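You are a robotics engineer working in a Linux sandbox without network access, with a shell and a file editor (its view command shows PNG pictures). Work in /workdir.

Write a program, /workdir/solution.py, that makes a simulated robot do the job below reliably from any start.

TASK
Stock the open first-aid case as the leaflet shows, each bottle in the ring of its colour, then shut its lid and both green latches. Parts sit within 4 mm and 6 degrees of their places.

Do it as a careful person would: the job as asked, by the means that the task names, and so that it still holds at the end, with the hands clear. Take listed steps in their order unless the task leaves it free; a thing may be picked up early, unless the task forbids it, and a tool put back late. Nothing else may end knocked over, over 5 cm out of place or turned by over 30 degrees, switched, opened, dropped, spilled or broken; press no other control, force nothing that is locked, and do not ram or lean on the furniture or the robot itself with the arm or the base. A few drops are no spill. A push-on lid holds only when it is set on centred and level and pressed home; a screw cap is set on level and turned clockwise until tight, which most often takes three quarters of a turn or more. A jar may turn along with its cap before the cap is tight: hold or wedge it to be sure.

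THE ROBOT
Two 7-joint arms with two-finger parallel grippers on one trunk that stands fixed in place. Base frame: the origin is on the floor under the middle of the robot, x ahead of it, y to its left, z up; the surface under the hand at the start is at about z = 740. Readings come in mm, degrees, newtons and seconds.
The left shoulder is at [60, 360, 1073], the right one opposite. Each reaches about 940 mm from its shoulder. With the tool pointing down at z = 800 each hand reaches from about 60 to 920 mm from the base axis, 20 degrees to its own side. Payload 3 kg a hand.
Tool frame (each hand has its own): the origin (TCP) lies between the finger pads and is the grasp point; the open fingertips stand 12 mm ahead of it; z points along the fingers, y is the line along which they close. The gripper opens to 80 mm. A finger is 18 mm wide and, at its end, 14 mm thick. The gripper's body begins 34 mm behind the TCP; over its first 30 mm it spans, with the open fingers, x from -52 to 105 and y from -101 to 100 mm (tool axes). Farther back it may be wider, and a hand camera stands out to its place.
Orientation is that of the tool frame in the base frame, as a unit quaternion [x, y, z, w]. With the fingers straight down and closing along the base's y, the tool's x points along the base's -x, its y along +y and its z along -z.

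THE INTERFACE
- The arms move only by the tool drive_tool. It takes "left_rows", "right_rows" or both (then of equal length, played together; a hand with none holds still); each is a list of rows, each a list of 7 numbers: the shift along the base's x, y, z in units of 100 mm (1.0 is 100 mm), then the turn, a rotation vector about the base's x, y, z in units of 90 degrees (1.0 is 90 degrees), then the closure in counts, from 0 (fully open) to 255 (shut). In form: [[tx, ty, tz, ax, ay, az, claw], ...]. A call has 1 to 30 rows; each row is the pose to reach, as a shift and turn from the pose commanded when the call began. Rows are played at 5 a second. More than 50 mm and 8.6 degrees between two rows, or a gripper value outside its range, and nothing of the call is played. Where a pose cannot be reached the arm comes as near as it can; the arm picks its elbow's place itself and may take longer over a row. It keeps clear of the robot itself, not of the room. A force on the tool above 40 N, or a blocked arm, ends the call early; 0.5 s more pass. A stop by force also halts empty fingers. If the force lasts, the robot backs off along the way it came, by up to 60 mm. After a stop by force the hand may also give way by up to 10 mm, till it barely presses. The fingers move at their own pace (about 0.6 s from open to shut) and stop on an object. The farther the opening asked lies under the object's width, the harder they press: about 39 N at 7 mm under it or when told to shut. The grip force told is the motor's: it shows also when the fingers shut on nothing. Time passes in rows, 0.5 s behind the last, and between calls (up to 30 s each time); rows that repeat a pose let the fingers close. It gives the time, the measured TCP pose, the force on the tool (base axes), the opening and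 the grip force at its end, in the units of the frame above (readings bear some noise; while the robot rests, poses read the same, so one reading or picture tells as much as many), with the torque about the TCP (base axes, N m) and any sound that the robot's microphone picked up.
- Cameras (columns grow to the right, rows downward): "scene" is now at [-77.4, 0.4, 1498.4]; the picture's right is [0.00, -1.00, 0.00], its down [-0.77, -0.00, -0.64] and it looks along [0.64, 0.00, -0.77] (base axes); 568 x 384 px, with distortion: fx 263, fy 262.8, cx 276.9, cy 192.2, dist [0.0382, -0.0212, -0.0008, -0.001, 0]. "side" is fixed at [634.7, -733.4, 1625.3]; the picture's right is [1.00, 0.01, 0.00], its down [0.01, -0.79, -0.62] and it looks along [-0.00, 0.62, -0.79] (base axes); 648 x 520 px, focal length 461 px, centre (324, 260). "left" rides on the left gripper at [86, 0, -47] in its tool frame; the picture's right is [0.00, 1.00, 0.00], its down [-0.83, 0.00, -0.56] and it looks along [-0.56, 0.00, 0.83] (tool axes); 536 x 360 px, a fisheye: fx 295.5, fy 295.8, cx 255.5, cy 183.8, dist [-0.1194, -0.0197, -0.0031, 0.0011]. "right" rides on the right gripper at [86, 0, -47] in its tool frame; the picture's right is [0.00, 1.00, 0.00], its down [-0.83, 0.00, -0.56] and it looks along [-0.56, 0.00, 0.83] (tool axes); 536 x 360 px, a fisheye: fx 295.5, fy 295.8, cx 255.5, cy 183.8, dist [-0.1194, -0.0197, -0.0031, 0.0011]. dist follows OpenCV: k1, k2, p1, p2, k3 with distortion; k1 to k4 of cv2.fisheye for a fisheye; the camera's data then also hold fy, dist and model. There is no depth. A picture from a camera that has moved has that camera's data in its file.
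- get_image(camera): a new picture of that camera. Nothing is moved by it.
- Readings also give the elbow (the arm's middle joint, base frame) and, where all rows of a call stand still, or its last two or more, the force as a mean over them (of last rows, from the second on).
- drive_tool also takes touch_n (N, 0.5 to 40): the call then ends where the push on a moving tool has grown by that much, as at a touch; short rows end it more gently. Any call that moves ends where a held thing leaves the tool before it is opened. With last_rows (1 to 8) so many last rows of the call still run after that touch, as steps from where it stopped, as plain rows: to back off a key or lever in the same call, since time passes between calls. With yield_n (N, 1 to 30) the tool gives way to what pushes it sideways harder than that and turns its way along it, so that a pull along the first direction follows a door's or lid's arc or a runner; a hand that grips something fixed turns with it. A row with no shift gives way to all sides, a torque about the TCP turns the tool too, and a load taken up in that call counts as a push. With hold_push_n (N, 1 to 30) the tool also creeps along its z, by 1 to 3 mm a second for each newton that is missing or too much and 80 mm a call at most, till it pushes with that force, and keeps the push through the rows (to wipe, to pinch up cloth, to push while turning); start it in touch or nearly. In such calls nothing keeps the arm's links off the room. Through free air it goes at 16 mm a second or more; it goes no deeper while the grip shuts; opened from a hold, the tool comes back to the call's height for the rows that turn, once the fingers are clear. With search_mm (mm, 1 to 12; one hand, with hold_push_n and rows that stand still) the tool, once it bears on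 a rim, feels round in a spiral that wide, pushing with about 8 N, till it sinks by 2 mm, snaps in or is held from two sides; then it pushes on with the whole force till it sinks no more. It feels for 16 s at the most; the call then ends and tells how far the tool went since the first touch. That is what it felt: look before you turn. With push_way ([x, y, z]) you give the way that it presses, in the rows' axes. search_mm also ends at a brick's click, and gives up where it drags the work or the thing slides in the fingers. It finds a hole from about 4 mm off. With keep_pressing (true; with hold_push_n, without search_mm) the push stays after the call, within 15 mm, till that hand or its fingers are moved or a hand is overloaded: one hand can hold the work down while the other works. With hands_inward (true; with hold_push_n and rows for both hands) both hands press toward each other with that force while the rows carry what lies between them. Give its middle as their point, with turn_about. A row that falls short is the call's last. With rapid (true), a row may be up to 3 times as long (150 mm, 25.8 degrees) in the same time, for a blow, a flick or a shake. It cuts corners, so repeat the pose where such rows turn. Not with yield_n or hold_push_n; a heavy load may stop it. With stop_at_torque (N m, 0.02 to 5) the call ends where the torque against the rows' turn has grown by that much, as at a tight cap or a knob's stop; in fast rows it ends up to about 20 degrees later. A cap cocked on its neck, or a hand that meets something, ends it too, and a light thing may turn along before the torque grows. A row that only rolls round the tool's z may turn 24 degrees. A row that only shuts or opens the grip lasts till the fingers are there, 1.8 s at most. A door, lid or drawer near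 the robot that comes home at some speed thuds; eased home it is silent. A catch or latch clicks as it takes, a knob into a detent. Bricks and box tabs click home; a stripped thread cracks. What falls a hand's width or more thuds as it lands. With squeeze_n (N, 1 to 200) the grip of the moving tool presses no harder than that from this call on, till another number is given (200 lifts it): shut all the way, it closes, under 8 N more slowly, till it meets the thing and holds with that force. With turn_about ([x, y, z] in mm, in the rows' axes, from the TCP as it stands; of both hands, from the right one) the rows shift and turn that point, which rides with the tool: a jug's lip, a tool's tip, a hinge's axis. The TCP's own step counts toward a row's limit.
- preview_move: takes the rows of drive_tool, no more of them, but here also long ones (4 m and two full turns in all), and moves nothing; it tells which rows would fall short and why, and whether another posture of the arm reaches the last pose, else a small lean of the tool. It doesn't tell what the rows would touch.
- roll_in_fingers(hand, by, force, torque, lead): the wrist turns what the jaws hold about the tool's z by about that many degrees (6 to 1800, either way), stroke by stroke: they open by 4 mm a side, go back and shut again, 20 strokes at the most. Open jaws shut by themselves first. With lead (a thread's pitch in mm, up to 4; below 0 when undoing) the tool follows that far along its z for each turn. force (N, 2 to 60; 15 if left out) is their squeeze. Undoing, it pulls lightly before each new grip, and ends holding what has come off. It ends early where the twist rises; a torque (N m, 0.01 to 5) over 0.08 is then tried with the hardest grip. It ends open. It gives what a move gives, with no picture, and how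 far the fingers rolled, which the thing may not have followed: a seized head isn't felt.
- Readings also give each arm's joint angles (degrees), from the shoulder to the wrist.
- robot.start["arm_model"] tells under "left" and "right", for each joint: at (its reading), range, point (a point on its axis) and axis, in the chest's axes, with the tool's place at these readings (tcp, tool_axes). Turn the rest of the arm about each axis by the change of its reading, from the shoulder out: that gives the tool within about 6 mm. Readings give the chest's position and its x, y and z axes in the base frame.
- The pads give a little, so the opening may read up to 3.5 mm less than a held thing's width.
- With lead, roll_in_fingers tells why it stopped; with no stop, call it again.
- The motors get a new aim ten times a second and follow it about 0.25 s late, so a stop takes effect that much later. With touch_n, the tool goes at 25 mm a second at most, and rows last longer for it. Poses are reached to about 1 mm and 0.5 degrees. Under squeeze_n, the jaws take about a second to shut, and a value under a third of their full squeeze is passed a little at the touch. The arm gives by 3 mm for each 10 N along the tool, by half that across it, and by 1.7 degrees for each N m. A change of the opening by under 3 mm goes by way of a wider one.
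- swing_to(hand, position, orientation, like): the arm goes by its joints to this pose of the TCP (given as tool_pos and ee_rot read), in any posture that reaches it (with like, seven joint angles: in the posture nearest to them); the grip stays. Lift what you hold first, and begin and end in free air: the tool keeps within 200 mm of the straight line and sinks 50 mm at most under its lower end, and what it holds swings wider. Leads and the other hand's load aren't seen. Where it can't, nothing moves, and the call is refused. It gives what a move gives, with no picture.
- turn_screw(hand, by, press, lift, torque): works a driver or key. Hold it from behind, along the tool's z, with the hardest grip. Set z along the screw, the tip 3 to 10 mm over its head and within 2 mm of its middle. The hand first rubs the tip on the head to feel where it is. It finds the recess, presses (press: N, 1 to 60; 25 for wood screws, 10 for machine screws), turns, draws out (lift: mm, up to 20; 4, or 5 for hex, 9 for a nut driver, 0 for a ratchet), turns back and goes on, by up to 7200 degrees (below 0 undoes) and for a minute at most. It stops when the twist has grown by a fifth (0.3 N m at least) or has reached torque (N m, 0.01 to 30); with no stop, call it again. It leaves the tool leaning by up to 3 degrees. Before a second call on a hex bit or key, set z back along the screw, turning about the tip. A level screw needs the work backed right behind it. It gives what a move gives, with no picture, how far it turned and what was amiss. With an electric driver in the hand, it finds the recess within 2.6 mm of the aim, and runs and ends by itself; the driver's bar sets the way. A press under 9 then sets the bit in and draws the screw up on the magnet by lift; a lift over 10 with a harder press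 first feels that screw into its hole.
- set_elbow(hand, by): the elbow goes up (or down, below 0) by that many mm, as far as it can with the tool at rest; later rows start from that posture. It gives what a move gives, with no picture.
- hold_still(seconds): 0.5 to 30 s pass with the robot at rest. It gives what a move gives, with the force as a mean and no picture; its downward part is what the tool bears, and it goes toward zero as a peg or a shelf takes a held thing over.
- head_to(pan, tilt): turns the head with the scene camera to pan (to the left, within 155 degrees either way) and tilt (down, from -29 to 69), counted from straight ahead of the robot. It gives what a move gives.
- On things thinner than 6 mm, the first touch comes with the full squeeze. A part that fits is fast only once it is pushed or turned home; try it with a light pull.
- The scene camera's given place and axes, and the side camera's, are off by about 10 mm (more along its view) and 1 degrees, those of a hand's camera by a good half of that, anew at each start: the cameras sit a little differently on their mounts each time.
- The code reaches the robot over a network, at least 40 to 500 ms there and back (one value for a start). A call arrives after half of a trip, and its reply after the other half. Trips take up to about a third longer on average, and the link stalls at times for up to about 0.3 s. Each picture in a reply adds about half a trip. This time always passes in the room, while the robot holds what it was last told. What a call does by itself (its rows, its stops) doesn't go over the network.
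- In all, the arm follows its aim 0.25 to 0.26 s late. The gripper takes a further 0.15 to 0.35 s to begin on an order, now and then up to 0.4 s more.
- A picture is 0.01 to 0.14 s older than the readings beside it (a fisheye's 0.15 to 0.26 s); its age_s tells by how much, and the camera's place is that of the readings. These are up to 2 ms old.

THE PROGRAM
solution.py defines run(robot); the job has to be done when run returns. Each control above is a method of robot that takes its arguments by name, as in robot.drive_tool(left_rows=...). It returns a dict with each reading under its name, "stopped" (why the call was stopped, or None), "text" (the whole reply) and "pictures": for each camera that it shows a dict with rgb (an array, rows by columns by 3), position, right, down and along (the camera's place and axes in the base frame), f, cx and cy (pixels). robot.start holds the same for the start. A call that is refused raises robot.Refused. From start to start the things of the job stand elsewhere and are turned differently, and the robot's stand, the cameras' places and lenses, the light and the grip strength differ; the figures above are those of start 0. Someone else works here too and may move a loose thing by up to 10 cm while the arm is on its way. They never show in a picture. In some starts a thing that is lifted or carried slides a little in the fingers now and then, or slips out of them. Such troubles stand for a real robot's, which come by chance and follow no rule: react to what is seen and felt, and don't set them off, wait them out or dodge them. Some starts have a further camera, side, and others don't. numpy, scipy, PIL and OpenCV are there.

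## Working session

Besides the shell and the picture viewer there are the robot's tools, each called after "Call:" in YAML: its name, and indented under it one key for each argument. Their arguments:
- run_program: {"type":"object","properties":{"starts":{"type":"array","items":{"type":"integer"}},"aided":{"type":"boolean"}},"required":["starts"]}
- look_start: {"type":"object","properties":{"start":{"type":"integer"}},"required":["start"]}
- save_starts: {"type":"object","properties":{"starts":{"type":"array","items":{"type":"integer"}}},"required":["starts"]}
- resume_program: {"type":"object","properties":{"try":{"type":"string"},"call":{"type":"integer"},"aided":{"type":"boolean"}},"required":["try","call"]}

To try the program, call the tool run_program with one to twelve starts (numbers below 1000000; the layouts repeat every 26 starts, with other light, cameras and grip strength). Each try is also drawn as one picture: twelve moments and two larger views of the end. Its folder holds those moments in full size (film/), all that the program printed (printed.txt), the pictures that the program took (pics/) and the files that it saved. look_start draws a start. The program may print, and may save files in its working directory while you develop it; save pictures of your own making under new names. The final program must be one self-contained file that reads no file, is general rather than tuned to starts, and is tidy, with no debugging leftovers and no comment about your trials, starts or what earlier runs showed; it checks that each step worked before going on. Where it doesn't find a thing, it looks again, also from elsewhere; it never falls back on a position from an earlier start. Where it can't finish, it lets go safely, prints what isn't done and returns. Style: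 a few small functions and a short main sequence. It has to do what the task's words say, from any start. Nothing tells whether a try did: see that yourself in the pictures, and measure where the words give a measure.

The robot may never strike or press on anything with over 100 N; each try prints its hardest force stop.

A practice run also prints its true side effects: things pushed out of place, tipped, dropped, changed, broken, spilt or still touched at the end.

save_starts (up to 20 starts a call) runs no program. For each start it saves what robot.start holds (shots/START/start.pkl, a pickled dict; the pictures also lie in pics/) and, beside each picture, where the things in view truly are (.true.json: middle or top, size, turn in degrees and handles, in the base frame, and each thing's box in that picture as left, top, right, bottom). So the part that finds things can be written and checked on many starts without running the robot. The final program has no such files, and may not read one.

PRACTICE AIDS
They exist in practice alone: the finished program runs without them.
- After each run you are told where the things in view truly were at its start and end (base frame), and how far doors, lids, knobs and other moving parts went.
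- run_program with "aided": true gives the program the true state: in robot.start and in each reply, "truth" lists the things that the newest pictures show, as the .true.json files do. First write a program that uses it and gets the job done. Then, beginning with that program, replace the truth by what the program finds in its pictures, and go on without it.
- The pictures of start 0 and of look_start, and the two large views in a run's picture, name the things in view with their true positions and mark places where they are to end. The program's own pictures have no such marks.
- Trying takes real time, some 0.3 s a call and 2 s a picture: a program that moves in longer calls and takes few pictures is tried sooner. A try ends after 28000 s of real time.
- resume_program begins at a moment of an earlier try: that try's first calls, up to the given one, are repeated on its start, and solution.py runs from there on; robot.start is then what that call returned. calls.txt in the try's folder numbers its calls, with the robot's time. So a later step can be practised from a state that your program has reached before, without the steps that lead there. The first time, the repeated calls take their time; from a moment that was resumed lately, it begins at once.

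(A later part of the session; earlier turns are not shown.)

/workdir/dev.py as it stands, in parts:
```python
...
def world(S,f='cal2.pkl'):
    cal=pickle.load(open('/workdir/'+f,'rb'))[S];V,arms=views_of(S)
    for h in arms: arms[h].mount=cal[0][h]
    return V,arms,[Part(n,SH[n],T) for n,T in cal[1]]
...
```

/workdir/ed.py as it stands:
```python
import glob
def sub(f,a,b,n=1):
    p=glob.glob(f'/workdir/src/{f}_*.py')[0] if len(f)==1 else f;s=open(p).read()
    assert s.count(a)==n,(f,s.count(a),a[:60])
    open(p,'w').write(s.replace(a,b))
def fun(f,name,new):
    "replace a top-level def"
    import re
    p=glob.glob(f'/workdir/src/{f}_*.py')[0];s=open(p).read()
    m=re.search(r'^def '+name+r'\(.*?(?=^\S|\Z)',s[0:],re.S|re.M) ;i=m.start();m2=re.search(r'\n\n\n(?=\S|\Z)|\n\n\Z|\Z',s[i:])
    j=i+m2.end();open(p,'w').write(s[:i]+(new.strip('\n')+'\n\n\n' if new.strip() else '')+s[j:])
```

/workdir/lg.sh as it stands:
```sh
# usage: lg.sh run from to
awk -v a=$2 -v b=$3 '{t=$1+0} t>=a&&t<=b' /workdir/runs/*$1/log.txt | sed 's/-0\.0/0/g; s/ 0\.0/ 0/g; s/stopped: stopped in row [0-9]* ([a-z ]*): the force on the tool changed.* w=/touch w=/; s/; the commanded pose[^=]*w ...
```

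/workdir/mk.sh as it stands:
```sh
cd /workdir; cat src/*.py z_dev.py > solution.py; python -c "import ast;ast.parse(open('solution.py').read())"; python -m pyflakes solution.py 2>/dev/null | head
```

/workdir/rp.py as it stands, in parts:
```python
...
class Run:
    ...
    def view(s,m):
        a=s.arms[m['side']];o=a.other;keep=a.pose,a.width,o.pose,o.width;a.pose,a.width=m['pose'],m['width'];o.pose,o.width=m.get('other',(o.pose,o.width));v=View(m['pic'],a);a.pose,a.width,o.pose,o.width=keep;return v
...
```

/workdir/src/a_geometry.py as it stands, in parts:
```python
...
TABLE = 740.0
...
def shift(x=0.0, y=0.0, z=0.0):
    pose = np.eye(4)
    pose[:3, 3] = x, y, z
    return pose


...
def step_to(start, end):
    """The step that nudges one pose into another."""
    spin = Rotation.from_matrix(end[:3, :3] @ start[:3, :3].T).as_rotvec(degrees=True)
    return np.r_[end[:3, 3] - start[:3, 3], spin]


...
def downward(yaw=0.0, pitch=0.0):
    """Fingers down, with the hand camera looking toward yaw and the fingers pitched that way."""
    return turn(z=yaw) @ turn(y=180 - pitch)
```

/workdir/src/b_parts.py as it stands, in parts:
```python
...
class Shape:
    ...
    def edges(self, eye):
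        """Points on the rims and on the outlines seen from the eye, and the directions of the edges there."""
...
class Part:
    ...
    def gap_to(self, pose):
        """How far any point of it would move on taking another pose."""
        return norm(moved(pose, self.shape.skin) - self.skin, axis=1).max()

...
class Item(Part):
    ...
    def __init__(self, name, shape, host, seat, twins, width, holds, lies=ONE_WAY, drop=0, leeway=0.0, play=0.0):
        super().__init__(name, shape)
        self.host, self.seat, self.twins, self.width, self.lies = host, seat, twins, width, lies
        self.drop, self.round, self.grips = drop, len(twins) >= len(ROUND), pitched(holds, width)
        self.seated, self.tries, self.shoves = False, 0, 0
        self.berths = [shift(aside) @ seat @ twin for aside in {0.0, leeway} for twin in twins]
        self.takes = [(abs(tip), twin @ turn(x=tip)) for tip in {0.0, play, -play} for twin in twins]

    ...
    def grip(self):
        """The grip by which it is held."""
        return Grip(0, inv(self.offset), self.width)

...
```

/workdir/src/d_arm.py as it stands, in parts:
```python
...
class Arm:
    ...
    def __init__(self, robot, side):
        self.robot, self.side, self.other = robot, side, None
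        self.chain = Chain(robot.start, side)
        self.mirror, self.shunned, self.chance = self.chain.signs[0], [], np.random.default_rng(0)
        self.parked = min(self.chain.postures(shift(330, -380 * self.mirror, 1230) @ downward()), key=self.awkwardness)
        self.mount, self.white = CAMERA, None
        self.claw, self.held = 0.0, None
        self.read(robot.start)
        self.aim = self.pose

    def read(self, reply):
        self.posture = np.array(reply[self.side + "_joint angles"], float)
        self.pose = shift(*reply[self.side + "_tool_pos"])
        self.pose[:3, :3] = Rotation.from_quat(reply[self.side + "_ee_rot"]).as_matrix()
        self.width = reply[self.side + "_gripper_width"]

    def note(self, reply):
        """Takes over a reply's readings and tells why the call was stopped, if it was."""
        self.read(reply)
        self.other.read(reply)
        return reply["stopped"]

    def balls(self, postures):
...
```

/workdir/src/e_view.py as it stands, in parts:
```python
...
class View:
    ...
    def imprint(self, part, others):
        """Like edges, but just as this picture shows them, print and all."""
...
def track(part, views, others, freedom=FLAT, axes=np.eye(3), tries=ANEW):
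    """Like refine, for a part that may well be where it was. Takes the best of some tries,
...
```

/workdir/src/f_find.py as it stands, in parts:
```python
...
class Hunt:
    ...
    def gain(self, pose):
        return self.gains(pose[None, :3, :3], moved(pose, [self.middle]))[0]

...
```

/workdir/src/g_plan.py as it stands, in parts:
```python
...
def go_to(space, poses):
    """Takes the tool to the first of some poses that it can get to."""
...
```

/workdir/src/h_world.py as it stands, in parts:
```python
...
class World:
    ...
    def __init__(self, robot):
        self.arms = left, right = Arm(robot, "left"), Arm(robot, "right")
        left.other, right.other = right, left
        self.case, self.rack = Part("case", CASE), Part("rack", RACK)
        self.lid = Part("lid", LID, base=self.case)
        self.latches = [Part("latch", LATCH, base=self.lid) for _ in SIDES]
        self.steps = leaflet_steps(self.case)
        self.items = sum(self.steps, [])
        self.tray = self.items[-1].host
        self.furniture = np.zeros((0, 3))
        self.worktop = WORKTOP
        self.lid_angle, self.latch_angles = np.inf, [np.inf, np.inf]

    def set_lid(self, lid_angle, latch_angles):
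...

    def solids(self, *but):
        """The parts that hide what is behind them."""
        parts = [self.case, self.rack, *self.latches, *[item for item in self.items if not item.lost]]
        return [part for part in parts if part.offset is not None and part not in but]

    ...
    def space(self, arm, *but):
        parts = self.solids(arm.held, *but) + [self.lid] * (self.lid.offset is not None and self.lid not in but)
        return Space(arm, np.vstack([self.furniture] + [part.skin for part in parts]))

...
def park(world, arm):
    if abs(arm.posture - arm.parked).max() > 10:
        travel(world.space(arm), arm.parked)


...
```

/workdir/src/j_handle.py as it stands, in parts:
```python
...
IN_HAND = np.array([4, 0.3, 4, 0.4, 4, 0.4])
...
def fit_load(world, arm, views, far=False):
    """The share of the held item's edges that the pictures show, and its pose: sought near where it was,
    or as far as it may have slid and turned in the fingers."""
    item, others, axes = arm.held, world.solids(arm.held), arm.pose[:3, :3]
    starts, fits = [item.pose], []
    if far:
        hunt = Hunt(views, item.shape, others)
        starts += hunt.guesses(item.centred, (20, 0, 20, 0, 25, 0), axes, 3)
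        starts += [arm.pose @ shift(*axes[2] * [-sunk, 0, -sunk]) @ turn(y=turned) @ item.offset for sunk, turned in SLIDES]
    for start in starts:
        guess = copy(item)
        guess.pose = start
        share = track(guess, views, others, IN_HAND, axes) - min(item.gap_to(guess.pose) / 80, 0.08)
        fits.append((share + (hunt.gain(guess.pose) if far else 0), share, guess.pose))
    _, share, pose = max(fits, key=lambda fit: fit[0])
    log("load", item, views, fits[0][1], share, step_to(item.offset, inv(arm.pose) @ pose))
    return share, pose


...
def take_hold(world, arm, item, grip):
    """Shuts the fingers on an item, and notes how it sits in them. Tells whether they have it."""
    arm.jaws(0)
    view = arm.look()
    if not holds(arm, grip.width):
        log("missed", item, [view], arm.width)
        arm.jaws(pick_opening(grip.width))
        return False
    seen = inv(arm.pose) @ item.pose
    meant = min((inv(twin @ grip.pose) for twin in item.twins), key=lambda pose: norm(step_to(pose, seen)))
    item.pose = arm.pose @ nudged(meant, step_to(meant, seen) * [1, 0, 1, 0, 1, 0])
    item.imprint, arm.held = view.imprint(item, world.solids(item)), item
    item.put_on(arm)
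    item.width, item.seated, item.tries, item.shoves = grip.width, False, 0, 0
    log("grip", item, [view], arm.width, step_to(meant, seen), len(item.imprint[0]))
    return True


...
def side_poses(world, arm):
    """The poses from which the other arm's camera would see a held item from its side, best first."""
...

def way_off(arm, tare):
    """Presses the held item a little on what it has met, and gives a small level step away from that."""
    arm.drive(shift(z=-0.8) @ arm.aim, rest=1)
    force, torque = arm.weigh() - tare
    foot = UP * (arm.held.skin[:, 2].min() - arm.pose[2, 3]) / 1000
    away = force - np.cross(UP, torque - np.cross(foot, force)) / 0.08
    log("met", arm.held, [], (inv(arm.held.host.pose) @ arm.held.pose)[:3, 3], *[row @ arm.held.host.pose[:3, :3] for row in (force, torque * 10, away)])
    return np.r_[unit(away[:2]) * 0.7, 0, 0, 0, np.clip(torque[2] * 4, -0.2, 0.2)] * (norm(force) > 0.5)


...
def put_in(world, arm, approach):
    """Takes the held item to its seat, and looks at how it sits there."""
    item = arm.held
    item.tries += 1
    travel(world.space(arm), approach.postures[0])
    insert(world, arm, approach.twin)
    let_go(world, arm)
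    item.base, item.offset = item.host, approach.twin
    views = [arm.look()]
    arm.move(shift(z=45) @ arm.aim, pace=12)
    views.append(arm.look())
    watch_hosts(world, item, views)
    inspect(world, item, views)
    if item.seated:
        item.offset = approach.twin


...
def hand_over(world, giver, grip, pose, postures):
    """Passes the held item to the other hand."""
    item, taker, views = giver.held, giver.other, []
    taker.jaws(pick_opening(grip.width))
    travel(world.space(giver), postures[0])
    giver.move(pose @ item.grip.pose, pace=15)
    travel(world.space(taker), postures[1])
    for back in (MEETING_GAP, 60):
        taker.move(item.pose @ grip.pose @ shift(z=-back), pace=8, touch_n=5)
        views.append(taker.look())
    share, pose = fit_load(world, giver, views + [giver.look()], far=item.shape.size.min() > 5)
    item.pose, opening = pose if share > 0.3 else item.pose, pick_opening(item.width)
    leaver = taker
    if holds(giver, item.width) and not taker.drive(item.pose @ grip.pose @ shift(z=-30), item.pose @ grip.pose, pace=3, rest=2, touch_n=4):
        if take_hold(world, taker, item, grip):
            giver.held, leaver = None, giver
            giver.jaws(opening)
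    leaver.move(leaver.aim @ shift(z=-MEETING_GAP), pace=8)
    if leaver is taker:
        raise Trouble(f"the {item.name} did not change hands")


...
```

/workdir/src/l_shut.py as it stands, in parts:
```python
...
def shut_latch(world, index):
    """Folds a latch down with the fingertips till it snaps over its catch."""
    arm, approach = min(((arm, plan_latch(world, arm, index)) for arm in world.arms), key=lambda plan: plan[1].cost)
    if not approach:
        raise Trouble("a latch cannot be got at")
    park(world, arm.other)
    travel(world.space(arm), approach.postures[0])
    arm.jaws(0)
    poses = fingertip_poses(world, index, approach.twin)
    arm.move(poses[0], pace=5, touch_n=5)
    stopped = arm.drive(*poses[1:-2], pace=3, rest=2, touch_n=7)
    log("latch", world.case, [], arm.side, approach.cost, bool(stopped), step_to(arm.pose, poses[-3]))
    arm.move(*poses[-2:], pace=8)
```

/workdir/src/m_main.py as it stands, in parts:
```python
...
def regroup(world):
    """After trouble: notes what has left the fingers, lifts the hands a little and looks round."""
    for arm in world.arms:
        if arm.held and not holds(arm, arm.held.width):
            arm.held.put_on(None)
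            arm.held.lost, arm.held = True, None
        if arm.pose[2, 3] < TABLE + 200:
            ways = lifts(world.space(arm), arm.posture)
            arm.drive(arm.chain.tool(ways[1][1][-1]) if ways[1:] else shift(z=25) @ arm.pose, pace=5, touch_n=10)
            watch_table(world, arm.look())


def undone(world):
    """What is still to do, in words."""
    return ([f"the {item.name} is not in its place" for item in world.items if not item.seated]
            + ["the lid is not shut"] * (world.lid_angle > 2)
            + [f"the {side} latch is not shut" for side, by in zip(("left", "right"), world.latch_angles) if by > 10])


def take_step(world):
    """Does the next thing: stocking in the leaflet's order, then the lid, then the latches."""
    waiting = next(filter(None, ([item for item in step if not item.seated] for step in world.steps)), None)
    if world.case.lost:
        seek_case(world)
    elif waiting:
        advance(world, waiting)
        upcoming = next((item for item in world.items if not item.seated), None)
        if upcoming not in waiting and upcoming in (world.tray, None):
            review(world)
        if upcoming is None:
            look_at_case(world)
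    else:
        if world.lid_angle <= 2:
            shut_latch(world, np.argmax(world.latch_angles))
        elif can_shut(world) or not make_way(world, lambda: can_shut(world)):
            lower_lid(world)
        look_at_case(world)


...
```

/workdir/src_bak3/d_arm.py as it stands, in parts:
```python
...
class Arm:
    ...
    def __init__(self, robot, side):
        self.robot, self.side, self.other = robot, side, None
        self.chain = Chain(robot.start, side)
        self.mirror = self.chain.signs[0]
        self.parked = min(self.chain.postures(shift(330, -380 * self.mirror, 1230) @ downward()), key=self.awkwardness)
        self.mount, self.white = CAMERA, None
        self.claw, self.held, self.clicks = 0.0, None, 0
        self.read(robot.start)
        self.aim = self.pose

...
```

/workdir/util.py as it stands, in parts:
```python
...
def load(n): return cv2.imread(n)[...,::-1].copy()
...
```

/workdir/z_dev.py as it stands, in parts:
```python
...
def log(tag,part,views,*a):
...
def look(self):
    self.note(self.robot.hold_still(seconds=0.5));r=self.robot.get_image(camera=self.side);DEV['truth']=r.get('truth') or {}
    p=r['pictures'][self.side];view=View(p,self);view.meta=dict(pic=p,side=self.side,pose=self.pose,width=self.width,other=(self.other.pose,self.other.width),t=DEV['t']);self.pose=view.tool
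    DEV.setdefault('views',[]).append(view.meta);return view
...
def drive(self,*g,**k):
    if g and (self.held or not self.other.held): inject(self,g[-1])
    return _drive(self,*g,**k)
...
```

```bash
cd /workdir && cat > e9.py <<'E'
from ed import *
sub('d','''        self.claw, self.held = 0.0, None
''','''        self.claw, self.held, self.clicks = 0.0, None, 0
''')
sub('d','''        self.other.read(reply)
''','''        self.other.read(reply)
        self.clicks += "click" in str(reply.get("heard"))
''')
sub('h','''        self.lid_angle, self.latch_angles = np.inf, [np.inf, np.inf]
''','''        self.lid_angle, self.latch_angles, self.pressed = np.inf, [np.inf, np.inf], [False, False]
''')
sub('h','''    def solids(self, *but):''','''    def open_latches(self):
        """The latches that have not been pressed home, or that the pictures show standing off."""
        return [index for index in (0, 1) if not self.pressed[index] or self.latch_angles[index] > 10]

    def solids(self, *but):''')
sub('l','''    stopped = arm.drive(*poses[1:-2], pace=3, rest=2, touch_n=7)
    log("latch", world.case, [], arm.side, approach.cost, bool(stopped), step_to(arm.pose, poses[-3]))
''','''    arm.clicks = 0
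    world.pressed[index] = not arm.drive(*poses[1:-2], pace=3, rest=2, touch_n=7) or arm.clicks > 0
    if arm.clicks:
        world.latch_angles[index] = 0
    log("latch", world.case, [], arm.side, approach.cost, arm.clicks, step_to(arm.pose, poses[-3]))
''')
sub('m','''[f"the {side} latch is not shut" for side, by in zip(("left", "right"), world.latch_angles) if by > 10])''','''[f"the {('left', 'right')[index]} latch is not shut" for index in world.open_latches()])''')
sub('m','np.argmax(world.latch_angles))','min(world.open_latches(), key=lambda index: world.pressed[index]))')
E
python e9.py; sleep 500; ls b1 | wc -l
```

```text
32
```

```bash
cd /workdir && sleep 45; pgrep -f b1.py; cat b1a.txt b1b.txt | tail -3; cat > b2.py <<'E'
import pickle,glob,numpy as np
np.set_printoptions(suppress=True,precision=2,linewidth=200)
D=sum([pickle.load(open(f,'rb')) for f in sorted(glob.glob('b1/*'))],[])
print(len(D))
def cur(r):
    sh=r[:,1]-np.minimum(r[:,2]/80,.08);i=(sh+r[:,3]).argmax();return i,sh[i]
def nohunt(r):
    sh=r[:,1]-np.minimum(r[:,2]/80,.08);i=np.where(r[:,0]!=1,sh,-9).argmax();return i,sh[i]
def staged(th,cap=.08,w=1):
    def f(r):
        sh=r[:,1]-np.minimum(r[:,2]/80,cap);i=np.where(r[:,0]!=1,sh,-9).argmax()
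        if sh[i]<th: i=(sh+w*r[:,3]).argmax()
        return i,sh[i]
    return f
def cnt(th,cap,w,p):
    def f(r):
        sh=r[:,1]*np.minimum((r[:,6]+10)/(r[0,6]+10),1)**p-np.minimum(r[:,2]/80,cap);i=np.where(r[:,0]!=1,sh,-9).argmax()
        if sh[i]<th: i=(sh+w*r[:,3]).argmax()
        return i,sh[i]
    return f
def ev(name,f,show=False):
    bad=[]
    for n,k,p,nv,r in D:
        i,s=f(r);e=r[:,4]+r[:,5]*.7
        if s<=.3: i=0
        if e[i]>max(e.min()+2.5,4.5): bad.append((n[:3]+n[-2:],k,p,r[0,1:].round(2),r[i].round(2),r[e.argmin()].round(2)))
    print(name,len(bad),[b[:2] for b in bad][:14])
    if show:
        for b in bad: print(*b)
if __name__=='__main__':
  ev('cur',cur,True);ev('nohunt',nohunt)
  for th in (.4,.5): ev(f'st{th}',staged(th));ev(f'st{th} cap.15',staged(th,.15));ev('cnt',cnt(th,.08,1,.5))
  ev('cnt always',cnt(9,.08,1,.5));ev('cnt always .15',cnt(9,.15,1,.5));ev('cnt always .15 w.5',cnt(9,.15,.5,.5))
E
python b2.py | cut -c1-260
```

```text
263
cur 49 [('02531', 98), ('02535', 38), ('02537', 244), ('02732', 30), ('02732', 39), ('02732', 53), ('02732', 62), ('02732', 67), ('02732', 76), ('02732', 90), ('02732', 96), ('02732', 100), ('02732', 109), ('02732', 114)]
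02531 98 iodine bottle [ 0.57  5.08 -0.02  2.09  5.13 29.    0.34] [ 0.    0.57  5.08 -0.02  2.09  5.13 29.    0.34] [ 2.    0.5   1.33 -0.01  1.81  0.79 30.    0.31]
02535 38 tall divider [ 0.66  1.28  0.06  2.73  0.52 44.    0.77] [ 2.    0.75  7.83  0.07  7.69  2.22 42.    0.8 ] [ 2.    0.66  1.9   0.05  1.66  0.95 46.    0.75]
02537 244 pink roll [ 0.54  1.12 -0.    0.76  0.85 81.    0.67] [ 1.    0.72 32.47 -0.   15.06 50.84 70.    0.52] [ 0.    0.54  1.12 -0.    0.76  0.85 81.    0.67]
02732 30 tall divider [  0.7    8.9    0.04  35.54  18.74 172.     0.89] [  2.     0.75  19.92   0.04  32.61  10.8  149.     0.89] [  1.     0.65  31.92   0.06   2.89  20.51 286.     0.97]
02732 39 tall divider [  0.06   1.96  -0.05  41.4  165.76  88.     0.33] [  0.     0.06   1.96  -0.05  41.4  165.76  88.     0.33] [  1.     0.32  73.05   0.13  11.5  142.35 100.     0.69]
02732 53 tall divider [  0.05   1.07  -0.06  43.12 165.84  88.     0.31] [  0.     0.05   1.07  -0.06  43.12 165.84  88.     0.31] [  1.     0.31  75.33   0.13  11.26 141.26  99.     0.68]
02732 62 tall divider [  0.08   3.5   -0.06  40.64 165.02  72.     0.28] [  0.     0.08   3.5   -0.06  40.64 165.02  72.     0.28] [  1.     0.23  45.87   0.09   2.28 163.41  75.     0.68]
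02732 67 tall divider [  0.08   4.51  -0.07  43.89 164.42  91.     0.31] [  0.     0.08   4.51  -0.07  43.89 164.42  91.     0.31] [  1.     0.35  70.69   0.1    5.75 144.48  90.     0.76]
02732 76 tall divider [  0.11   3.02  -0.06  41.96 165.7   77.     0.27] [  0.     0.11   3.02  -0.06  41.96 165.7   77.     0.27] [  1.     0.16 132.6    0.11  28.66 121.81  72.     0.73]
02732 90 tall divider [  0.08   0.82  -0.07  41.79 165.78  87.     0.27] [  0.     0.08   0.82  -0.07  41.79 165.78  87.     0.27] [  1.     0.19 140.83   0.11  32.76 118.68  70.     0.74]
02732 96 tall divider [  0.08   0.93  -0.03  41.79 165.41  96.     0.37] [  1.     0.58  71.09   0.15  11.42 151.92  96.     0.82] [  1.     0.32  72.28   0.16   9.76 147.28 101.     0.79]
02732 100 tall divider [  0.06   0.85  -0.06  42.36 165.82  89.     0.32] [  0.     0.06   0.85  -0.06  42.36 165.82  89.     0.32] [  1.     0.32  69.94   0.11   6.2  145.31  91.     0.76]
02732 109 tall divider [  0.1    1.82  -0.07  43.34 165.48  71.     0.27] [  1.     0.46  92.04   0.08  39.78 153.76 101.     0.58] [  1.     0.18 127.66   0.11  27.87 124.44  72.     0.73]
02732 114 tall divider [  0.05   2.64  -0.05  42.35 164.63  87.     0.33] [  0.     0.05   2.64  -0.05  42.35 164.63  87.     0.33] [  1.     0.33  73.24   0.11   6.59 144.08  89.     0.75]
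02732 123 tall divider [  0.11   1.78  -0.06  42.41 164.96  78.     0.28] [  0.     0.11   1.78  -0.06  42.41 164.96  78.     0.28] [  1.     0.18 135.11   0.1   28.8  120.05  74.     0.72]
02732 137 tall divider [  0.12   4.46  -0.06  40.52 164.92  79.     0.29] [  0.     0.12   4.46  -0.06  40.52 164.92  79.     0.29] [  1.     0.26 132.88   0.08  27.34 120.42  74.     0.71]
02732 151 tall divider [  0.08   3.86  -0.06  41.7  164.36  86.     0.28] [  0.     0.08   3.86  -0.06  41.7  164.36  86.     0.28] [  1.     0.16 120.66   0.1   26.59 128.09  70.     0.75]
02732 183 tall divider [  0.58   1.67   0.12  29.46 179.67  94.     0.86] [  0.     0.58   1.67   0.12  29.46 179.67  94.     0.86] [  1.     0.2   53.     0.21  10.63 167.33 125.     0.76]
02732 188 tall divider [  0.55   1.33   0.12  28.89 179.4   94.     0.86] [  0.     0.55   1.33   0.12  28.89 179.4   94.     0.86] [  1.     0.18  55.46   0.2    9.32 164.   124.     0.75]
02734 173 low divider [  0.64   2.24   0.04   6.86  17.75 109.     0.84] [  1.     0.73  23.26   0.04   7.17  11.08 112.     0.9 ] [  2.     0.66  29.67   0.03   3.8    6.22 101.     0.9 ]
02734 178 low divider [  0.5    3.23   0.13   3.91 179.67  84.     0.89] [  2.     0.54   3.77   0.13   3.55 179.42  83.     0.89] [  2.     0.17  29.91   0.07   4.28 162.97  83.     0.96]
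02734 182 low divider [  0.6    2.41  -0.01   5.82 178.47  83.     0.88] [  2.     0.76   5.21  -0.03   0.73 178.9   79.     0.95] [  2.     0.34  17.3   -0.03   0.88 168.58  80.     0.94]
02734 186 low divider [  0.66   2.71   0.12   0.42 179.27  64.     0.82] [  0.     0.66   2.71   0.12   0.42 179.27  64.     0.82] [  2.     0.21  28.57  -0.04   3.21 162.6   70.     0.63]
02736 36 tall divider [ 0.55  5.1   0.07  2.06  1.89 28.    0.85] [ 2.    0.75  6.41  0.07  5.66  1.71 49.    0.87] [ 2.    0.66  2.28  0.06  0.91  0.56 55.    0.78]
02737 153 spirit bottle [ 0.63  2.48 -0.03  9.2   1.31 97.    0.41] [ 0.    0.63  2.48 -0.03  9.2   1.31 97.    0.41] [ 2.    0.66 11.04 -0.03  2.05  0.96 99.    0.44]
02737 176 saline bottle [ 0.53  2.4   0.07  1.58  1.59 48.    0.73] [ 1.    0.64  6.27  0.04  4.42  2.98 50.    0.73] [ 2.    0.55  2.13  0.04  1.84  1.01 48.    0.77]
02738 19 low divider [ 0.73  0.53  0.08  1.02  0.21 42.    0.77] [ 1.    0.81  4.49  0.08  4.65  1.08 42.    0.81] [ 2.    0.72  0.55  0.07  1.04  0.18 44.    0.76]
02738 40 tall divider [ 0.68  3.43  0.04  2.22  0.24 55.    0.62] [ 2.    0.74 13.96  0.06 10.24  4.44 45.    0.75] [ 2.    0.58  1.61  0.05  1.57  0.25 30.    0.75]
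02739 16 low divider [ 0.64  3.32  0.09  3.61  0.1  52.    0.7 ] [ 2.    0.7  12.98  0.1   7.86  5.17 46.    0.84] [ 1.    0.54  3.11  0.09  1.79  1.03 49.    0.74]
02739 36 tall divider [ 0.52  0.62  0.09  0.79  0.2  35.    0.93] [ 1.    0.75  6.22  0.09  4.74  1.25 60.    0.85] [ 0.    0.52  0.62  0.09  0.79  0.2  35.    0.93]
02747 30 tall divider [ 0.62  6.46  0.01  3.65 16.04 98.    0.51] [ 1.    0.76 35.15  0.01 11.92  6.43 92.    0.54] [  2.     0.69  32.18   0.01   4.06   1.12 111.     0.55]
02747 40 tall divider [  0.44   2.91   0.15  11.27 178.23  93.     0.92] [  2.     0.62   9.15   0.16   1.05 178.13  97.     0.9 ] [  2.     0.25  34.74   0.07   1.35 158.93 102.     0.72]
02747 50 tall divider [  0.61   1.42   0.16   1.57 177.99  67.     0.86] [  1.     0.74   3.9    0.17   2.41 177.26  49.     0.89] [  2.     0.22  34.61   0.08   9.5  161.26  61.     0.81]
02867 8 low divider [ 0.64  3.22 -0.03  0.82  0.21 82.    0.05] [ 1.    0.75 73.01  0.   28.54 34.82 47.    0.32] [ 2.    0.65  3.41 -0.03  0.67  0.22 82.    0.06]
02867 11 low divider [ 0.63  1.24  0.04 28.08 34.2  92.    0.84] [ 0.    0.63  1.24  0.04 28.08 34.2  92.    0.84] [ 1.    0.62 48.57  0.05  9.   13.81 91.    0.78]
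02867 14 low divider [  0.66   9.42   0.06  31.93  28.05 172.     0.82] [  2.     0.73  15.32   0.06  38.78  30.86 149.     0.91] [  1.     0.61  37.47   0.09  23.91  15.05 206.     0.79]
02867 17 low divider [  0.44   4.44   0.06  32.29  33.29 106.     0.78] [ 2.    0.53 21.97  0.06 32.56 26.92 94.    0.83] [  1.     0.46  35.1    0.07  31.97  17.32 131.     0.78]
02867 20 low divider [  0.56   0.66   0.04  32.61  33.03 106.     0.72] [  1.     0.65  79.89   0.06  72.73  60.09 160.     0.81] [  2.     0.57  32.19   0.04  27.61  16.92 125.     0.76]
02867 26 low divider [  0.38   1.08   0.05  34.24  33.38 105.     0.75] [  1.     0.54 130.13   0.07  95.17  71.95 136.     0.76] [  2.     0.41  31.76   0.04  29.45  17.18 135.     0.77]
02867 32 low divider [  0.55   0.97   0.06  34.    24.57 153.     0.86] [  1.     0.61  35.09   0.08  27.42  16.07 183.     0.79] [  2.     0.62  31.85   0.05  24.41  13.34 191.     0.89]
02867 35 low divider [  0.77   8.62   0.07  30.66   1.78 101.     0.95] [  2.     0.78   8.63   0.07  30.67   1.78 101.     0.95] [  2.     0.68  22.79   0.07  27.85   1.97 103.     0.94]
02867 38 low divider [  0.45   1.75   0.06  28.69   3.9  113.     0.89] [  1.     0.61 135.02   0.06 105.44   8.29 201.     0.69] [  2.     0.51  22.1    0.05  25.84   2.12 162.     0.83]
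02867 41 low divider [  0.51   0.78   0.06  29.52  29.65 152.     0.66] [  2.     0.62  10.14   0.05  29.02  22.9  138.     0.72] [  2.     0.6   30.16   0.03  30.78   9.95 161.     0.65]
02868 16 tall divider [ 0.61  1.43  0.12  1.32  0.67 59.    0.79] [ 2.    0.76  5.79  0.12  4.87  0.34 91.    0.78] [ 0.    0.61  1.43  0.12  1.32  0.67 59.    0.79]
02874 16 low divider [ 0.64  1.36  0.05  1.36  0.2  59.    0.68] [ 2.    0.7   4.47  0.06  4.4   0.16 61.    0.68] [ 0.    0.64  1.36  0.05  1.36  0.2  59.    0.68]
02874 98 iodine bottle [ 0.5   5.19 -0.03  3.11  4.33 11.    0.19] [ 2.    0.67 15.73 -0.05 12.53  3.63 18.    0.26] [ 2.    0.55  9.   -0.03  1.49  4.49 15.    0.25]
02875 16 low divider [ 0.64  4.55  0.04  1.94  1.77 24.    0.82] [ 2.    0.71 10.04  0.04  4.49  4.5  24.    0.84] [ 2.    0.55  3.57  0.03  1.02  0.28 35.    0.66]
02875 39 low divider [ 0.59  1.97  0.03  2.05  0.3  34.    0.67] [ 2.    0.68 18.34  0.03  7.68  8.79 26.    0.81] [ 2.    0.57  3.26  0.03  0.64  0.14 38.    0.62]
02875 65 low divider [ 0.67  3.03  0.03  2.24  1.6  21.    0.79] [ 1.    0.72 23.56  0.05 22.67  4.4  29.    0.8 ] [ 2.    0.51  4.54  0.03  1.39  1.53 35.    0.61]
nohunt 75 [('02531', 98), ('02732', 30), ('02732', 35), ('02732', 39), ('02732', 48), ('02732', 53), ('02732', 62), ('02732', 67), ('02732', 76), ('02732', 81), ('02732', 90), ('02732', 96), ('02732', 100), ('02732', 109)]
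st0.4 49 [('02531', 98), ('02732', 30), ('02732', 39), ('02732', 53), ('02732', 62), ('02732', 67), ('02732', 76), ('02732', 90), ('02732', 96), ('02732', 100), ('02732', 109), ('02732', 114), ('02732', 123), ('02732', 137)]
st0.4 cap.15 47 [('02531', 98), ('02732', 30), ('02732', 39), ('02732', 53), ('02732', 62), ('02732', 67), ('02732', 76), ('02732', 90), ('02732', 96), ('02732', 100), ('02732', 109), ('02732', 114), ('02732', 123), ('02732', 128)]
cnt 47 [('02531', 98), ('02732', 30), ('02732', 39), ('02732', 53), ('02732', 62), ('02732', 67), ('02732', 76), ('02732', 90), ('02732', 96), ('02732', 100), ('02732', 109), ('02732', 114), ('02732', 123), ('02732', 137)]
st0.5 48 [('02531', 98), ('02732', 30), ('02732', 39), ('02732', 53), ('02732', 62), ('02732', 67), ('02732', 76), ('02732', 90), ('02732', 96), ('02732', 100), ('02732', 109), ('02732', 114), ('02732', 123), ('02732', 137)]
st0.5 cap.15 46 [('02531', 98), ('02732', 30), ('02732', 39), ('02732', 53), ('02732', 62), ('02732', 67), ('02732', 76), ('02732', 90), ('02732', 96), ('02732', 100), ('02732', 109), ('02732', 114), ('02732', 123), ('02732', 128)]
cnt 46 [('02531', 98), ('02732', 30), ('02732', 39), ('02732', 53), ('02732', 62), ('02732', 67), ('02732', 76), ('02732', 90), ('02732', 96), ('02732', 100), ('02732', 109), ('02732', 114), ('02732', 123), ('02732', 137)]
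cnt always 46 [('02531', 98), ('02537', 244), ('02732', 30), ('02732', 39), ('02732', 53), ('02732', 62), ('02732', 67), ('02732', 76), ('02732', 90), ('02732', 96), ('02732', 100), ('02732', 109), ('02732', 114), ('02732', 123)]
cnt always .15 45 [('02531', 98), ('02537', 244), ('02732', 30), ('02732', 39), ('02732', 53), ('02732', 62), ('02732', 67), ('02732', 76), ('02732', 90), ('02732', 96), ('02732', 100), ('02732', 109), ('02732', 114), ('02732', 123)]
cnt always .15 w.5 44 [('02531', 98), ('02537', 244), ('02732', 30), ('02732', 39), ('02732', 53), ('02732', 62), ('02732', 67), ('02732', 76), ('02732', 90), ('02732', 96), ('02732', 100), ('02732', 109), ('02732', 114), ('02732', 123)]
```

```bash
cd /workdir && cat > b3.py <<'E'
import b2
from b2 import *
b2.D[:]=[d for d in D if not (d[0]=='027_start32' and d[1]>=30) and not (d[0]=='028_start67' and d[1]>8)]
for d in D:
    r=d[4];r[:,5]=np.minimum(r[:,5],180-r[:,5])
print(len(D),'truly slid',sum((r[0,4]+r[0,5]*.7>5) for *_,r in D))
def sig(c,g,w,lin,p=0):
    def f(r):
        sh=r[:,1]*np.minimum((r[:,6]+10)/(r[0,6]+10),1)**p-np.minimum(r[:,2]/g,1)*c/np.sqrt(r[:,6]+1)-np.minimum(r[:,2]/400,lin)
        i=(sh+w*r[:,3]).argmax();return i,sh[i]
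    return f
for c in (.8,1.2,1.6):
  for g in (6,10):
    for w,lin,p in ((1,0,0),(1,.08,0),(1,.08,.3)): ev(f'{c} {g} {w} {lin} {p}',sig(c,g,w,lin,p))
E
python b3.py | sed "s/'//g; s/, /,/g" | cut -c1-200
```

```text
263
225 truly slid 31
0.8 6 1 0 0 15 [(02537,244),(02734,173),(02736,36),(02737,153),(02737,176),(02738,40),(02739,16),(02739,36),(02747,30),(02747,35),(02867,8),(02868,16),(02874,16),(02875,16)]
0.8 6 1 0.08 0 11 [(02537,244),(02734,173),(02736,36),(02737,153),(02738,40),(02739,36),(02747,30),(02747,35),(02868,16),(02874,16),(02875,16)]
0.8 6 1 0.08 0.3 10 [(02734,173),(02736,36),(02737,153),(02738,40),(02739,36),(02747,30),(02747,35),(02868,16),(02874,16),(02875,16)]
0.8 10 1 0 0 16 [(02531,98),(02537,244),(02730,43),(02734,173),(02736,36),(02737,153),(02737,176),(02738,19),(02738,40),(02739,36),(02747,30),(02747,35),(02867,8),(02868,16)]
0.8 10 1 0.08 0 13 [(02531,98),(02537,244),(02734,173),(02736,36),(02737,153),(02737,176),(02738,19),(02738,40),(02739,36),(02747,30),(02747,35),(02868,16),(02874,16)]
0.8 10 1 0.08 0.3 12 [(02531,98),(02734,173),(02736,36),(02737,153),(02737,176),(02738,19),(02738,40),(02739,36),(02747,30),(02747,35),(02868,16),(02874,16)]
1.2 6 1 0 0 9 [(02537,244),(02734,173),(02737,153),(02739,36),(02747,30),(02747,35),(02867,8),(02868,16),(02875,16)]
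1.2 6 1 0.08 0 6 [(02734,173),(02737,153),(02739,36),(02747,30),(02747,35),(02868,16)]
1.2 6 1 0.08 0.3 7 [(02734,173),(02737,153),(02739,36),(02747,30),(02747,35),(02747,50),(02868,16)]
1.2 10 1 0 0 10 [(02537,244),(02734,173),(02736,36),(02737,153),(02737,176),(02739,36),(02747,30),(02747,35),(02868,16),(02874,16)]
1.2 10 1 0.08 0 9 [(02734,173),(02736,36),(02737,153),(02737,176),(02739,36),(02747,30),(02747,35),(02868,16),(02874,16)]
1.2 10 1 0.08 0.3 9 [(02734,173),(02736,36),(02737,153),(02737,176),(02739,36),(02747,30),(02747,35),(02868,16),(02874,16)]
1.6 6 1 0 0 7 [(02537,244),(02734,173),(02737,153),(02739,36),(02747,30),(02747,35),(02868,16)]
1.6 6 1 0.08 0 5 [(02734,173),(02737,153),(02747,30),(02747,35),(02868,16)]
1.6 6 1 0.08 0.3 5 [(02734,173),(02737,153),(02747,30),(02747,35),(02868,16)]
1.6 10 1 0 0 9 [(02537,244),(02734,173),(02736,36),(02737,153),(02739,36),(02747,30),(02747,35),(02868,16),(02874,16)]
1.6 10 1 0.08 0 8 [(02734,173),(02736,36),(02737,153),(02739,36),(02747,30),(02747,35),(02868,16),(02874,16)]
1.6 10 1 0.08 0.3 8 [(02734,173),(02736,36),(02737,153),(02739,36),(02747,30),(02747,35),(02868,16),(02874,16)]
```

```bash
cd /workdir && cat > e10.py <<'E'
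from ed import *
sub('j','''    or as far as it may have slid and turned in the fingers."""''','''    or as far as it may have slid and turned in the fingers. The fewer edges show, the more a new pose has to gain."""''')
sub('j','''        share = track(guess, views, others, IN_HAND, axes) - min(item.gap_to(guess.pose) / 80, 0.08)
        fits.append((share + (hunt.gain(guess.pose) if far else 0), share, guess.pose))
''','''        share, gap = track(guess, views, others, IN_HAND, axes), item.gap_to(guess.pose)
        count = sum(len(view.edges(guess, others)[0]) for view in views)
        doubt = min(gap / 5, 1) * 1.4 / np.sqrt(count + 1) + min(gap / 400, 0.08)
        fits.append((share - doubt + (hunt.gain(guess.pose) if far else 0), share - min(gap / 80, 0.08), guess.pose))
''')
sub('j','''def way_off(arm, tare):''','''def show_load(world, arm):
    """Holds an item up in free air, and measures from several sides how it sits in the fingers."""
    item, helper = arm.held, arm.other
    item.doubted = False
    go_to(world.space(arm), [shift(x, -80 * arm.mirror, TABLE + height) @ downward(yaw)
                             for height, x, yaw in product((280, 360, 440), (450, 550), (0, 25, -25))])
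    views = [arm.look()]
    with suppress(Trouble):
        for _ in range(2):
            go_to(world.space(helper), [pose for pose in side_poses(world, arm)
                                        if all(norm((pose - view.tool)[:3, 3]) > 140 for view in views)])
            views.append(helper.look())
    item.imprint = None
    share, pose = fit_load(world, arm, views, far=True)
    if share > 0.3:
        item.pose = pose
    item.imprint = views[0].imprint(item, world.solids(item)) if item.width >= 5 else None


def way_off(arm, tare):''')
sub('b','''        self.seated, self.tries, self.shoves = False, 0, 0''','''        self.seated, self.doubted, self.tries, self.shoves = False, False, 0, 0''')
sub('k','''    item = arm.held
    park(world, arm.other)
''','''    item = arm.held
    if item.doubted:
        park(world, arm.other)
        show_load(world, arm)
    park(world, arm.other)
''')
sub('m','''            arm.held.lost, arm.held = True, None
''','''            arm.held.lost, arm.held = True, None
        elif arm.held:
            arm.held.doubted = True
''')
sub('j','''    item.width, item.seated, item.tries, item.shoves = grip.width, False, 0, 0
''','''    item.width, item.seated, item.doubted, item.tries, item.shoves = grip.width, False, False, 0, 0
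''')
sub('j','''            giver.held, leaver = None, giver
''','''            giver.held, leaver, item.doubted = None, giver, True
''')
E
python e10.py; sh mk.sh; sed -n '/^def take_hold/,/^def /p' src/j_handle.py | grep -n imprint; cat mkres.py; for s in 59 69 74 76; do grep -B3 -A1 TROUBLE runs/028_start$s/log.txt | sed 's/-0\.0/0/g; s/ 0\.0/ 0/g; s/stopped: stopped in row [0-9]* ([a-z ]*): the force on the tool changed.* w=/touch w=/' | cut -c1-125; echo ====; done
```

```text
12:    item.imprint, arm.held = view.imprint(item, world.solids(item)), item
15:    log("grip", item, [view], arm.width, step_to(meant, seen), len(item.imprint[0]))
"""mkres.py RUN K [extra.py]: builds a solution.py that restores the world of record K; prints the call to resume at"""
import sys,pickle,glob,base64,zlib,os,numpy as np
d=sorted(glob.glob(f'/workdir/runs/*{sys.argv[1]}'))[-1];D=pickle.load(open(d+'/rec.pkl','rb'));r=dict(D['rec'][int(sys.argv[2])]);r['views']=r['truth']=None
t=float(r['line'].split('s')[0]);call=r.get('call')
if call is None: print([l.strip() for l in open(d+'/calls.txt') if abs(float(l.split()[1])-t)<1.1])
else: print('call',call)
st={k:v for k,v in D['start'].items() if k not in('truth',)}
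blob=base64.b64encode(zlib.compress(pickle.dumps((r,D['furniture'].astype(np.float32),D['worktop'],st)))).decode()
os.system('sh /workdir/mk.sh')
open('/workdir/solution.py','a').write(f'''

def restore(robot):
    import base64,zlib,types
    r,fur,top,st=pickle.loads(zlib.decompress(base64.b64decode("{blob}")))
    w=World(types.SimpleNamespace(start=st));w.furniture,w.worktop=fur.astype(float),top;DEV['w']=w;DEV['start']=st;DEV['call']=r.get('call') or 0
    parts=[w.case,w.rack,w.lid,*w.latches,*w.items];arms={{a.side:a for a in w.arms}}
    for a,(q,T,wd,m,wh) in zip(w.arms,r['arms']): a.robot,a.posture,a.pose,a.aim,a.width,a.mount,a.white=robot,q,T,T,wd,m,wh;a.claw=max(255*(1-wd/80),0)
    for p,T,l in zip(parts,r['poses'],r['lost']): p.base,p.offset,p.lost=None,T,l
    for p,b in zip(parts,r['bases']):
        if b is not None:
            p.put_on(arms[b] if isinstance(b,str) else parts[b])
            if isinstance(b,str): arms[b].held=p;arms[b].claw=255.
    for a,aim in zip(w.arms,r.get('aims',())): a.aim,a.claw=aim
    w.lid_angle,w.latch_angles=r['lid']
    for it in w.items: it.check_seat()
    return w
def _run(robot):
    world=restore(robot)
    work(world);withdraw(world);print(undone(world))
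'''+(open(sys.argv[3]).read() if sys.argv[3:] else ''))
1306s #301 insp pink roll 0.64 0.79 [0.9 0 0 0 0 0] [0.9 0] 0.91 err[0.1 0.2 0]
1306s #302 plan beige roll right direct 8.69 [0.0 0 42.0]
1318s #303 spot beige roll 08 [5.2 6.5 0 0 0 0]
1318s #304 TROUBLE case the beige roll is not where it was
1339s #305 seek beige roll True 0.19 [113.6 -30.7 9.5] 00 False
--
1580s #346 home case [-80.1 -114.3 85.7] 45.00
1602s #347 spot case 0.38 [0.0 -0.1 0 0 0 0.2] err[-0.4 -0.6 0.2]
1602s #348 lid case 1.46 00 [12.0 66.0]
1602s #349 TROUBLE case there is no clear way for the arm
1628s heard: click
====
1558s #318 side beige roll [0.1 0.8 0 0 0 0]
1558s #319 load beige roll 0.50 0.58 [4.3 -0.1 -9.5 0 6.3 0]
1558s #320 down beige roll 12 -1 [0.0 0 0 0 0 0] 10.33 13.30
1564s #321 TROUBLE case the grip on the beige roll no longer suits
1578s #322 spot case 0.62 [-0.4 0.2 0 0 0 0.1] err[0.6 -0.4 -0.1]
--
1582s #325 spot case 0.58 [0.6 0.5 0 0 0 -0.2] err[1.2 0 -0.1]
1582s #326 side beige roll [0.6 0.5 0 0 0 -0.2]
1582s #327 load beige roll 0.38 0.44 [-4.2 0.3 9.5 -0.1 -6.8 0]
1582s #328 TROUBLE case the grip on the beige roll no longer suits
1598s #329 spot case 0.44 [0 0.3 0 0 0 -0.1] err[0.6 -0.2 -0.1]
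====
601s #97 side iodine bottle [1.1 -0.9 0 0 0 -0.3]
601s #98 load iodine bottle 0.33 0.61 [-2.4 0 -13.9 0 3.6 0] err[-4.4 -0.9 -0.2]
601s #99 down iodine bottle 18 -1 [-1.6 -1.2 0 0 0 0.2] 12.55 15.53
605s #100 TROUBLE case the grip on the iodine bottle no longer suits
619s #101 spot case 0.40 [0.3 0 0 0 0 -0.1] err[-0.3 -0.4 0.2]
--
625s #103 spot case 0.47 [3.4 -3.5 0 0 0 -0.9] err[3.1 -3.9 0.2]
625s #104 side iodine bottle [3.4 -3.5 0 0 0 -0.9]
625s #105 load iodine bottle 0.25 0.65 [7.1 0 8.7 0 6.5 0] err[0.4 0.7 11.8]
638s #106 TROUBLE case a move was stopped: the arm fell short
643s #107 plan iodine bottle left direct 8.07 [0.0 0 80.0]
--
922s #159 spot bottle carrier 0.40 [0.3 -0.3 0 0 0 0] err[-0.6 -0.1 0.2]
922s #160 load iodine bottle 0.76 0.76 [-0.2 -0.1 0.2 0 0 0] err[-0.2 0.8 4.7]
922s #161 down iodine bottle 18 -1 [0.8 0 0 0 0 0] 8.55 8.62
923s #162 TROUBLE case the iodine bottle does not go in
931s #163 spot case 0.73 [0 0.1 0 0 0 0] err[0.1 -0.2 0.2]
--
1169s #211 spot bottle carrier 0.34 [-0.3 0.2 0 0 0 0] err[1.3 -0.5 0.2]
1169s #212 load iodine bottle 0.72 0.72 [0.0 -0.1 0.2 0 0.1 0] err[-0.2 0.4 5.0]
1169s #213 down iodine bottle 18 -1 [-2.5 1.3 0 0 0 -0.7] 6.85 6.98
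1171s #214 TROUBLE case the iodine bottle does not go in
1182s #215 spot case 0.35 [0 -0.1 0 0 0 0] err[0.7 -0.3 0.2]
--
1680s #341 insp gauze bandage 0.60 0.75 [-3.3 -0.4 0 0 0 0.4] [3.4 0.4] 0.67 err[0.0 0.5 0.2]
1725s #342 spot case 0.51 [0.7 -2.9 0 0 0 0.1] err[0 1.3 0.2]
1725s #343 seek gauze bandage False 0.67 [0.0 -0.1 43.0] 1.51 True err[0.1 0.4 2.0]
1725s #344 TROUBLE case the gauze bandage cannot be found or got at
1725s #345 plan blue roll right direct 13.62 [0.0 0 20.0]
====
1080s #227 plan pink roll right direct 10.29 [0.0 0 20.0]
1097s #228 spot pink roll 0.67 [-1.7 -0.8 0 0 0 0] err[0.2 0.2 0.3]
1101s #229 spot pink roll 01 [-0.3 0.2 0 0 0 0] err[35.2 71.2 0.3]
1101s #230 TROUBLE case the pink roll is not where it was
1124s #231 spot case 0.44 [-2.5 9.2 0 0 0 0] err[-0.8 10.0 0]
--
1362s #285 spot tray 0.31 [0.1 0 0 0 0 0]
1362s #286 load pink roll 0.70 0.70 [-0.4 -0.1 0.3 0 0.2 -0.1] err[0.7 -0.2 0.3]
1362s #287 down pink roll 44 14 [-0.9 10.9 0 0 0 0.5] 34.03 34.10
1363s #288 TROUBLE case the pink roll does not go in
1370s #289 spot case 0.30 [0.1 0 0 0 0 0.1] err[-0.1 9.4 0]
--
1567s #337 spot tray 0.28 [0.1 0 0 0 0 0]
1567s #338 load pink roll 0.68 0.68 [-0.2 0 0.1 -0.1 0.1 0] err[0.7 -0.1 -0.8]
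1567s #339 down pink roll 44 14 [12.2 3.6 0 0 0 -0.8] 33.93 33.98
1569s #340 TROUBLE case the pink roll does not go in
1576s #341 spot case 0.30 [0.0 0 0 0 0 0] err[-0.4 9.3 0]
====
```

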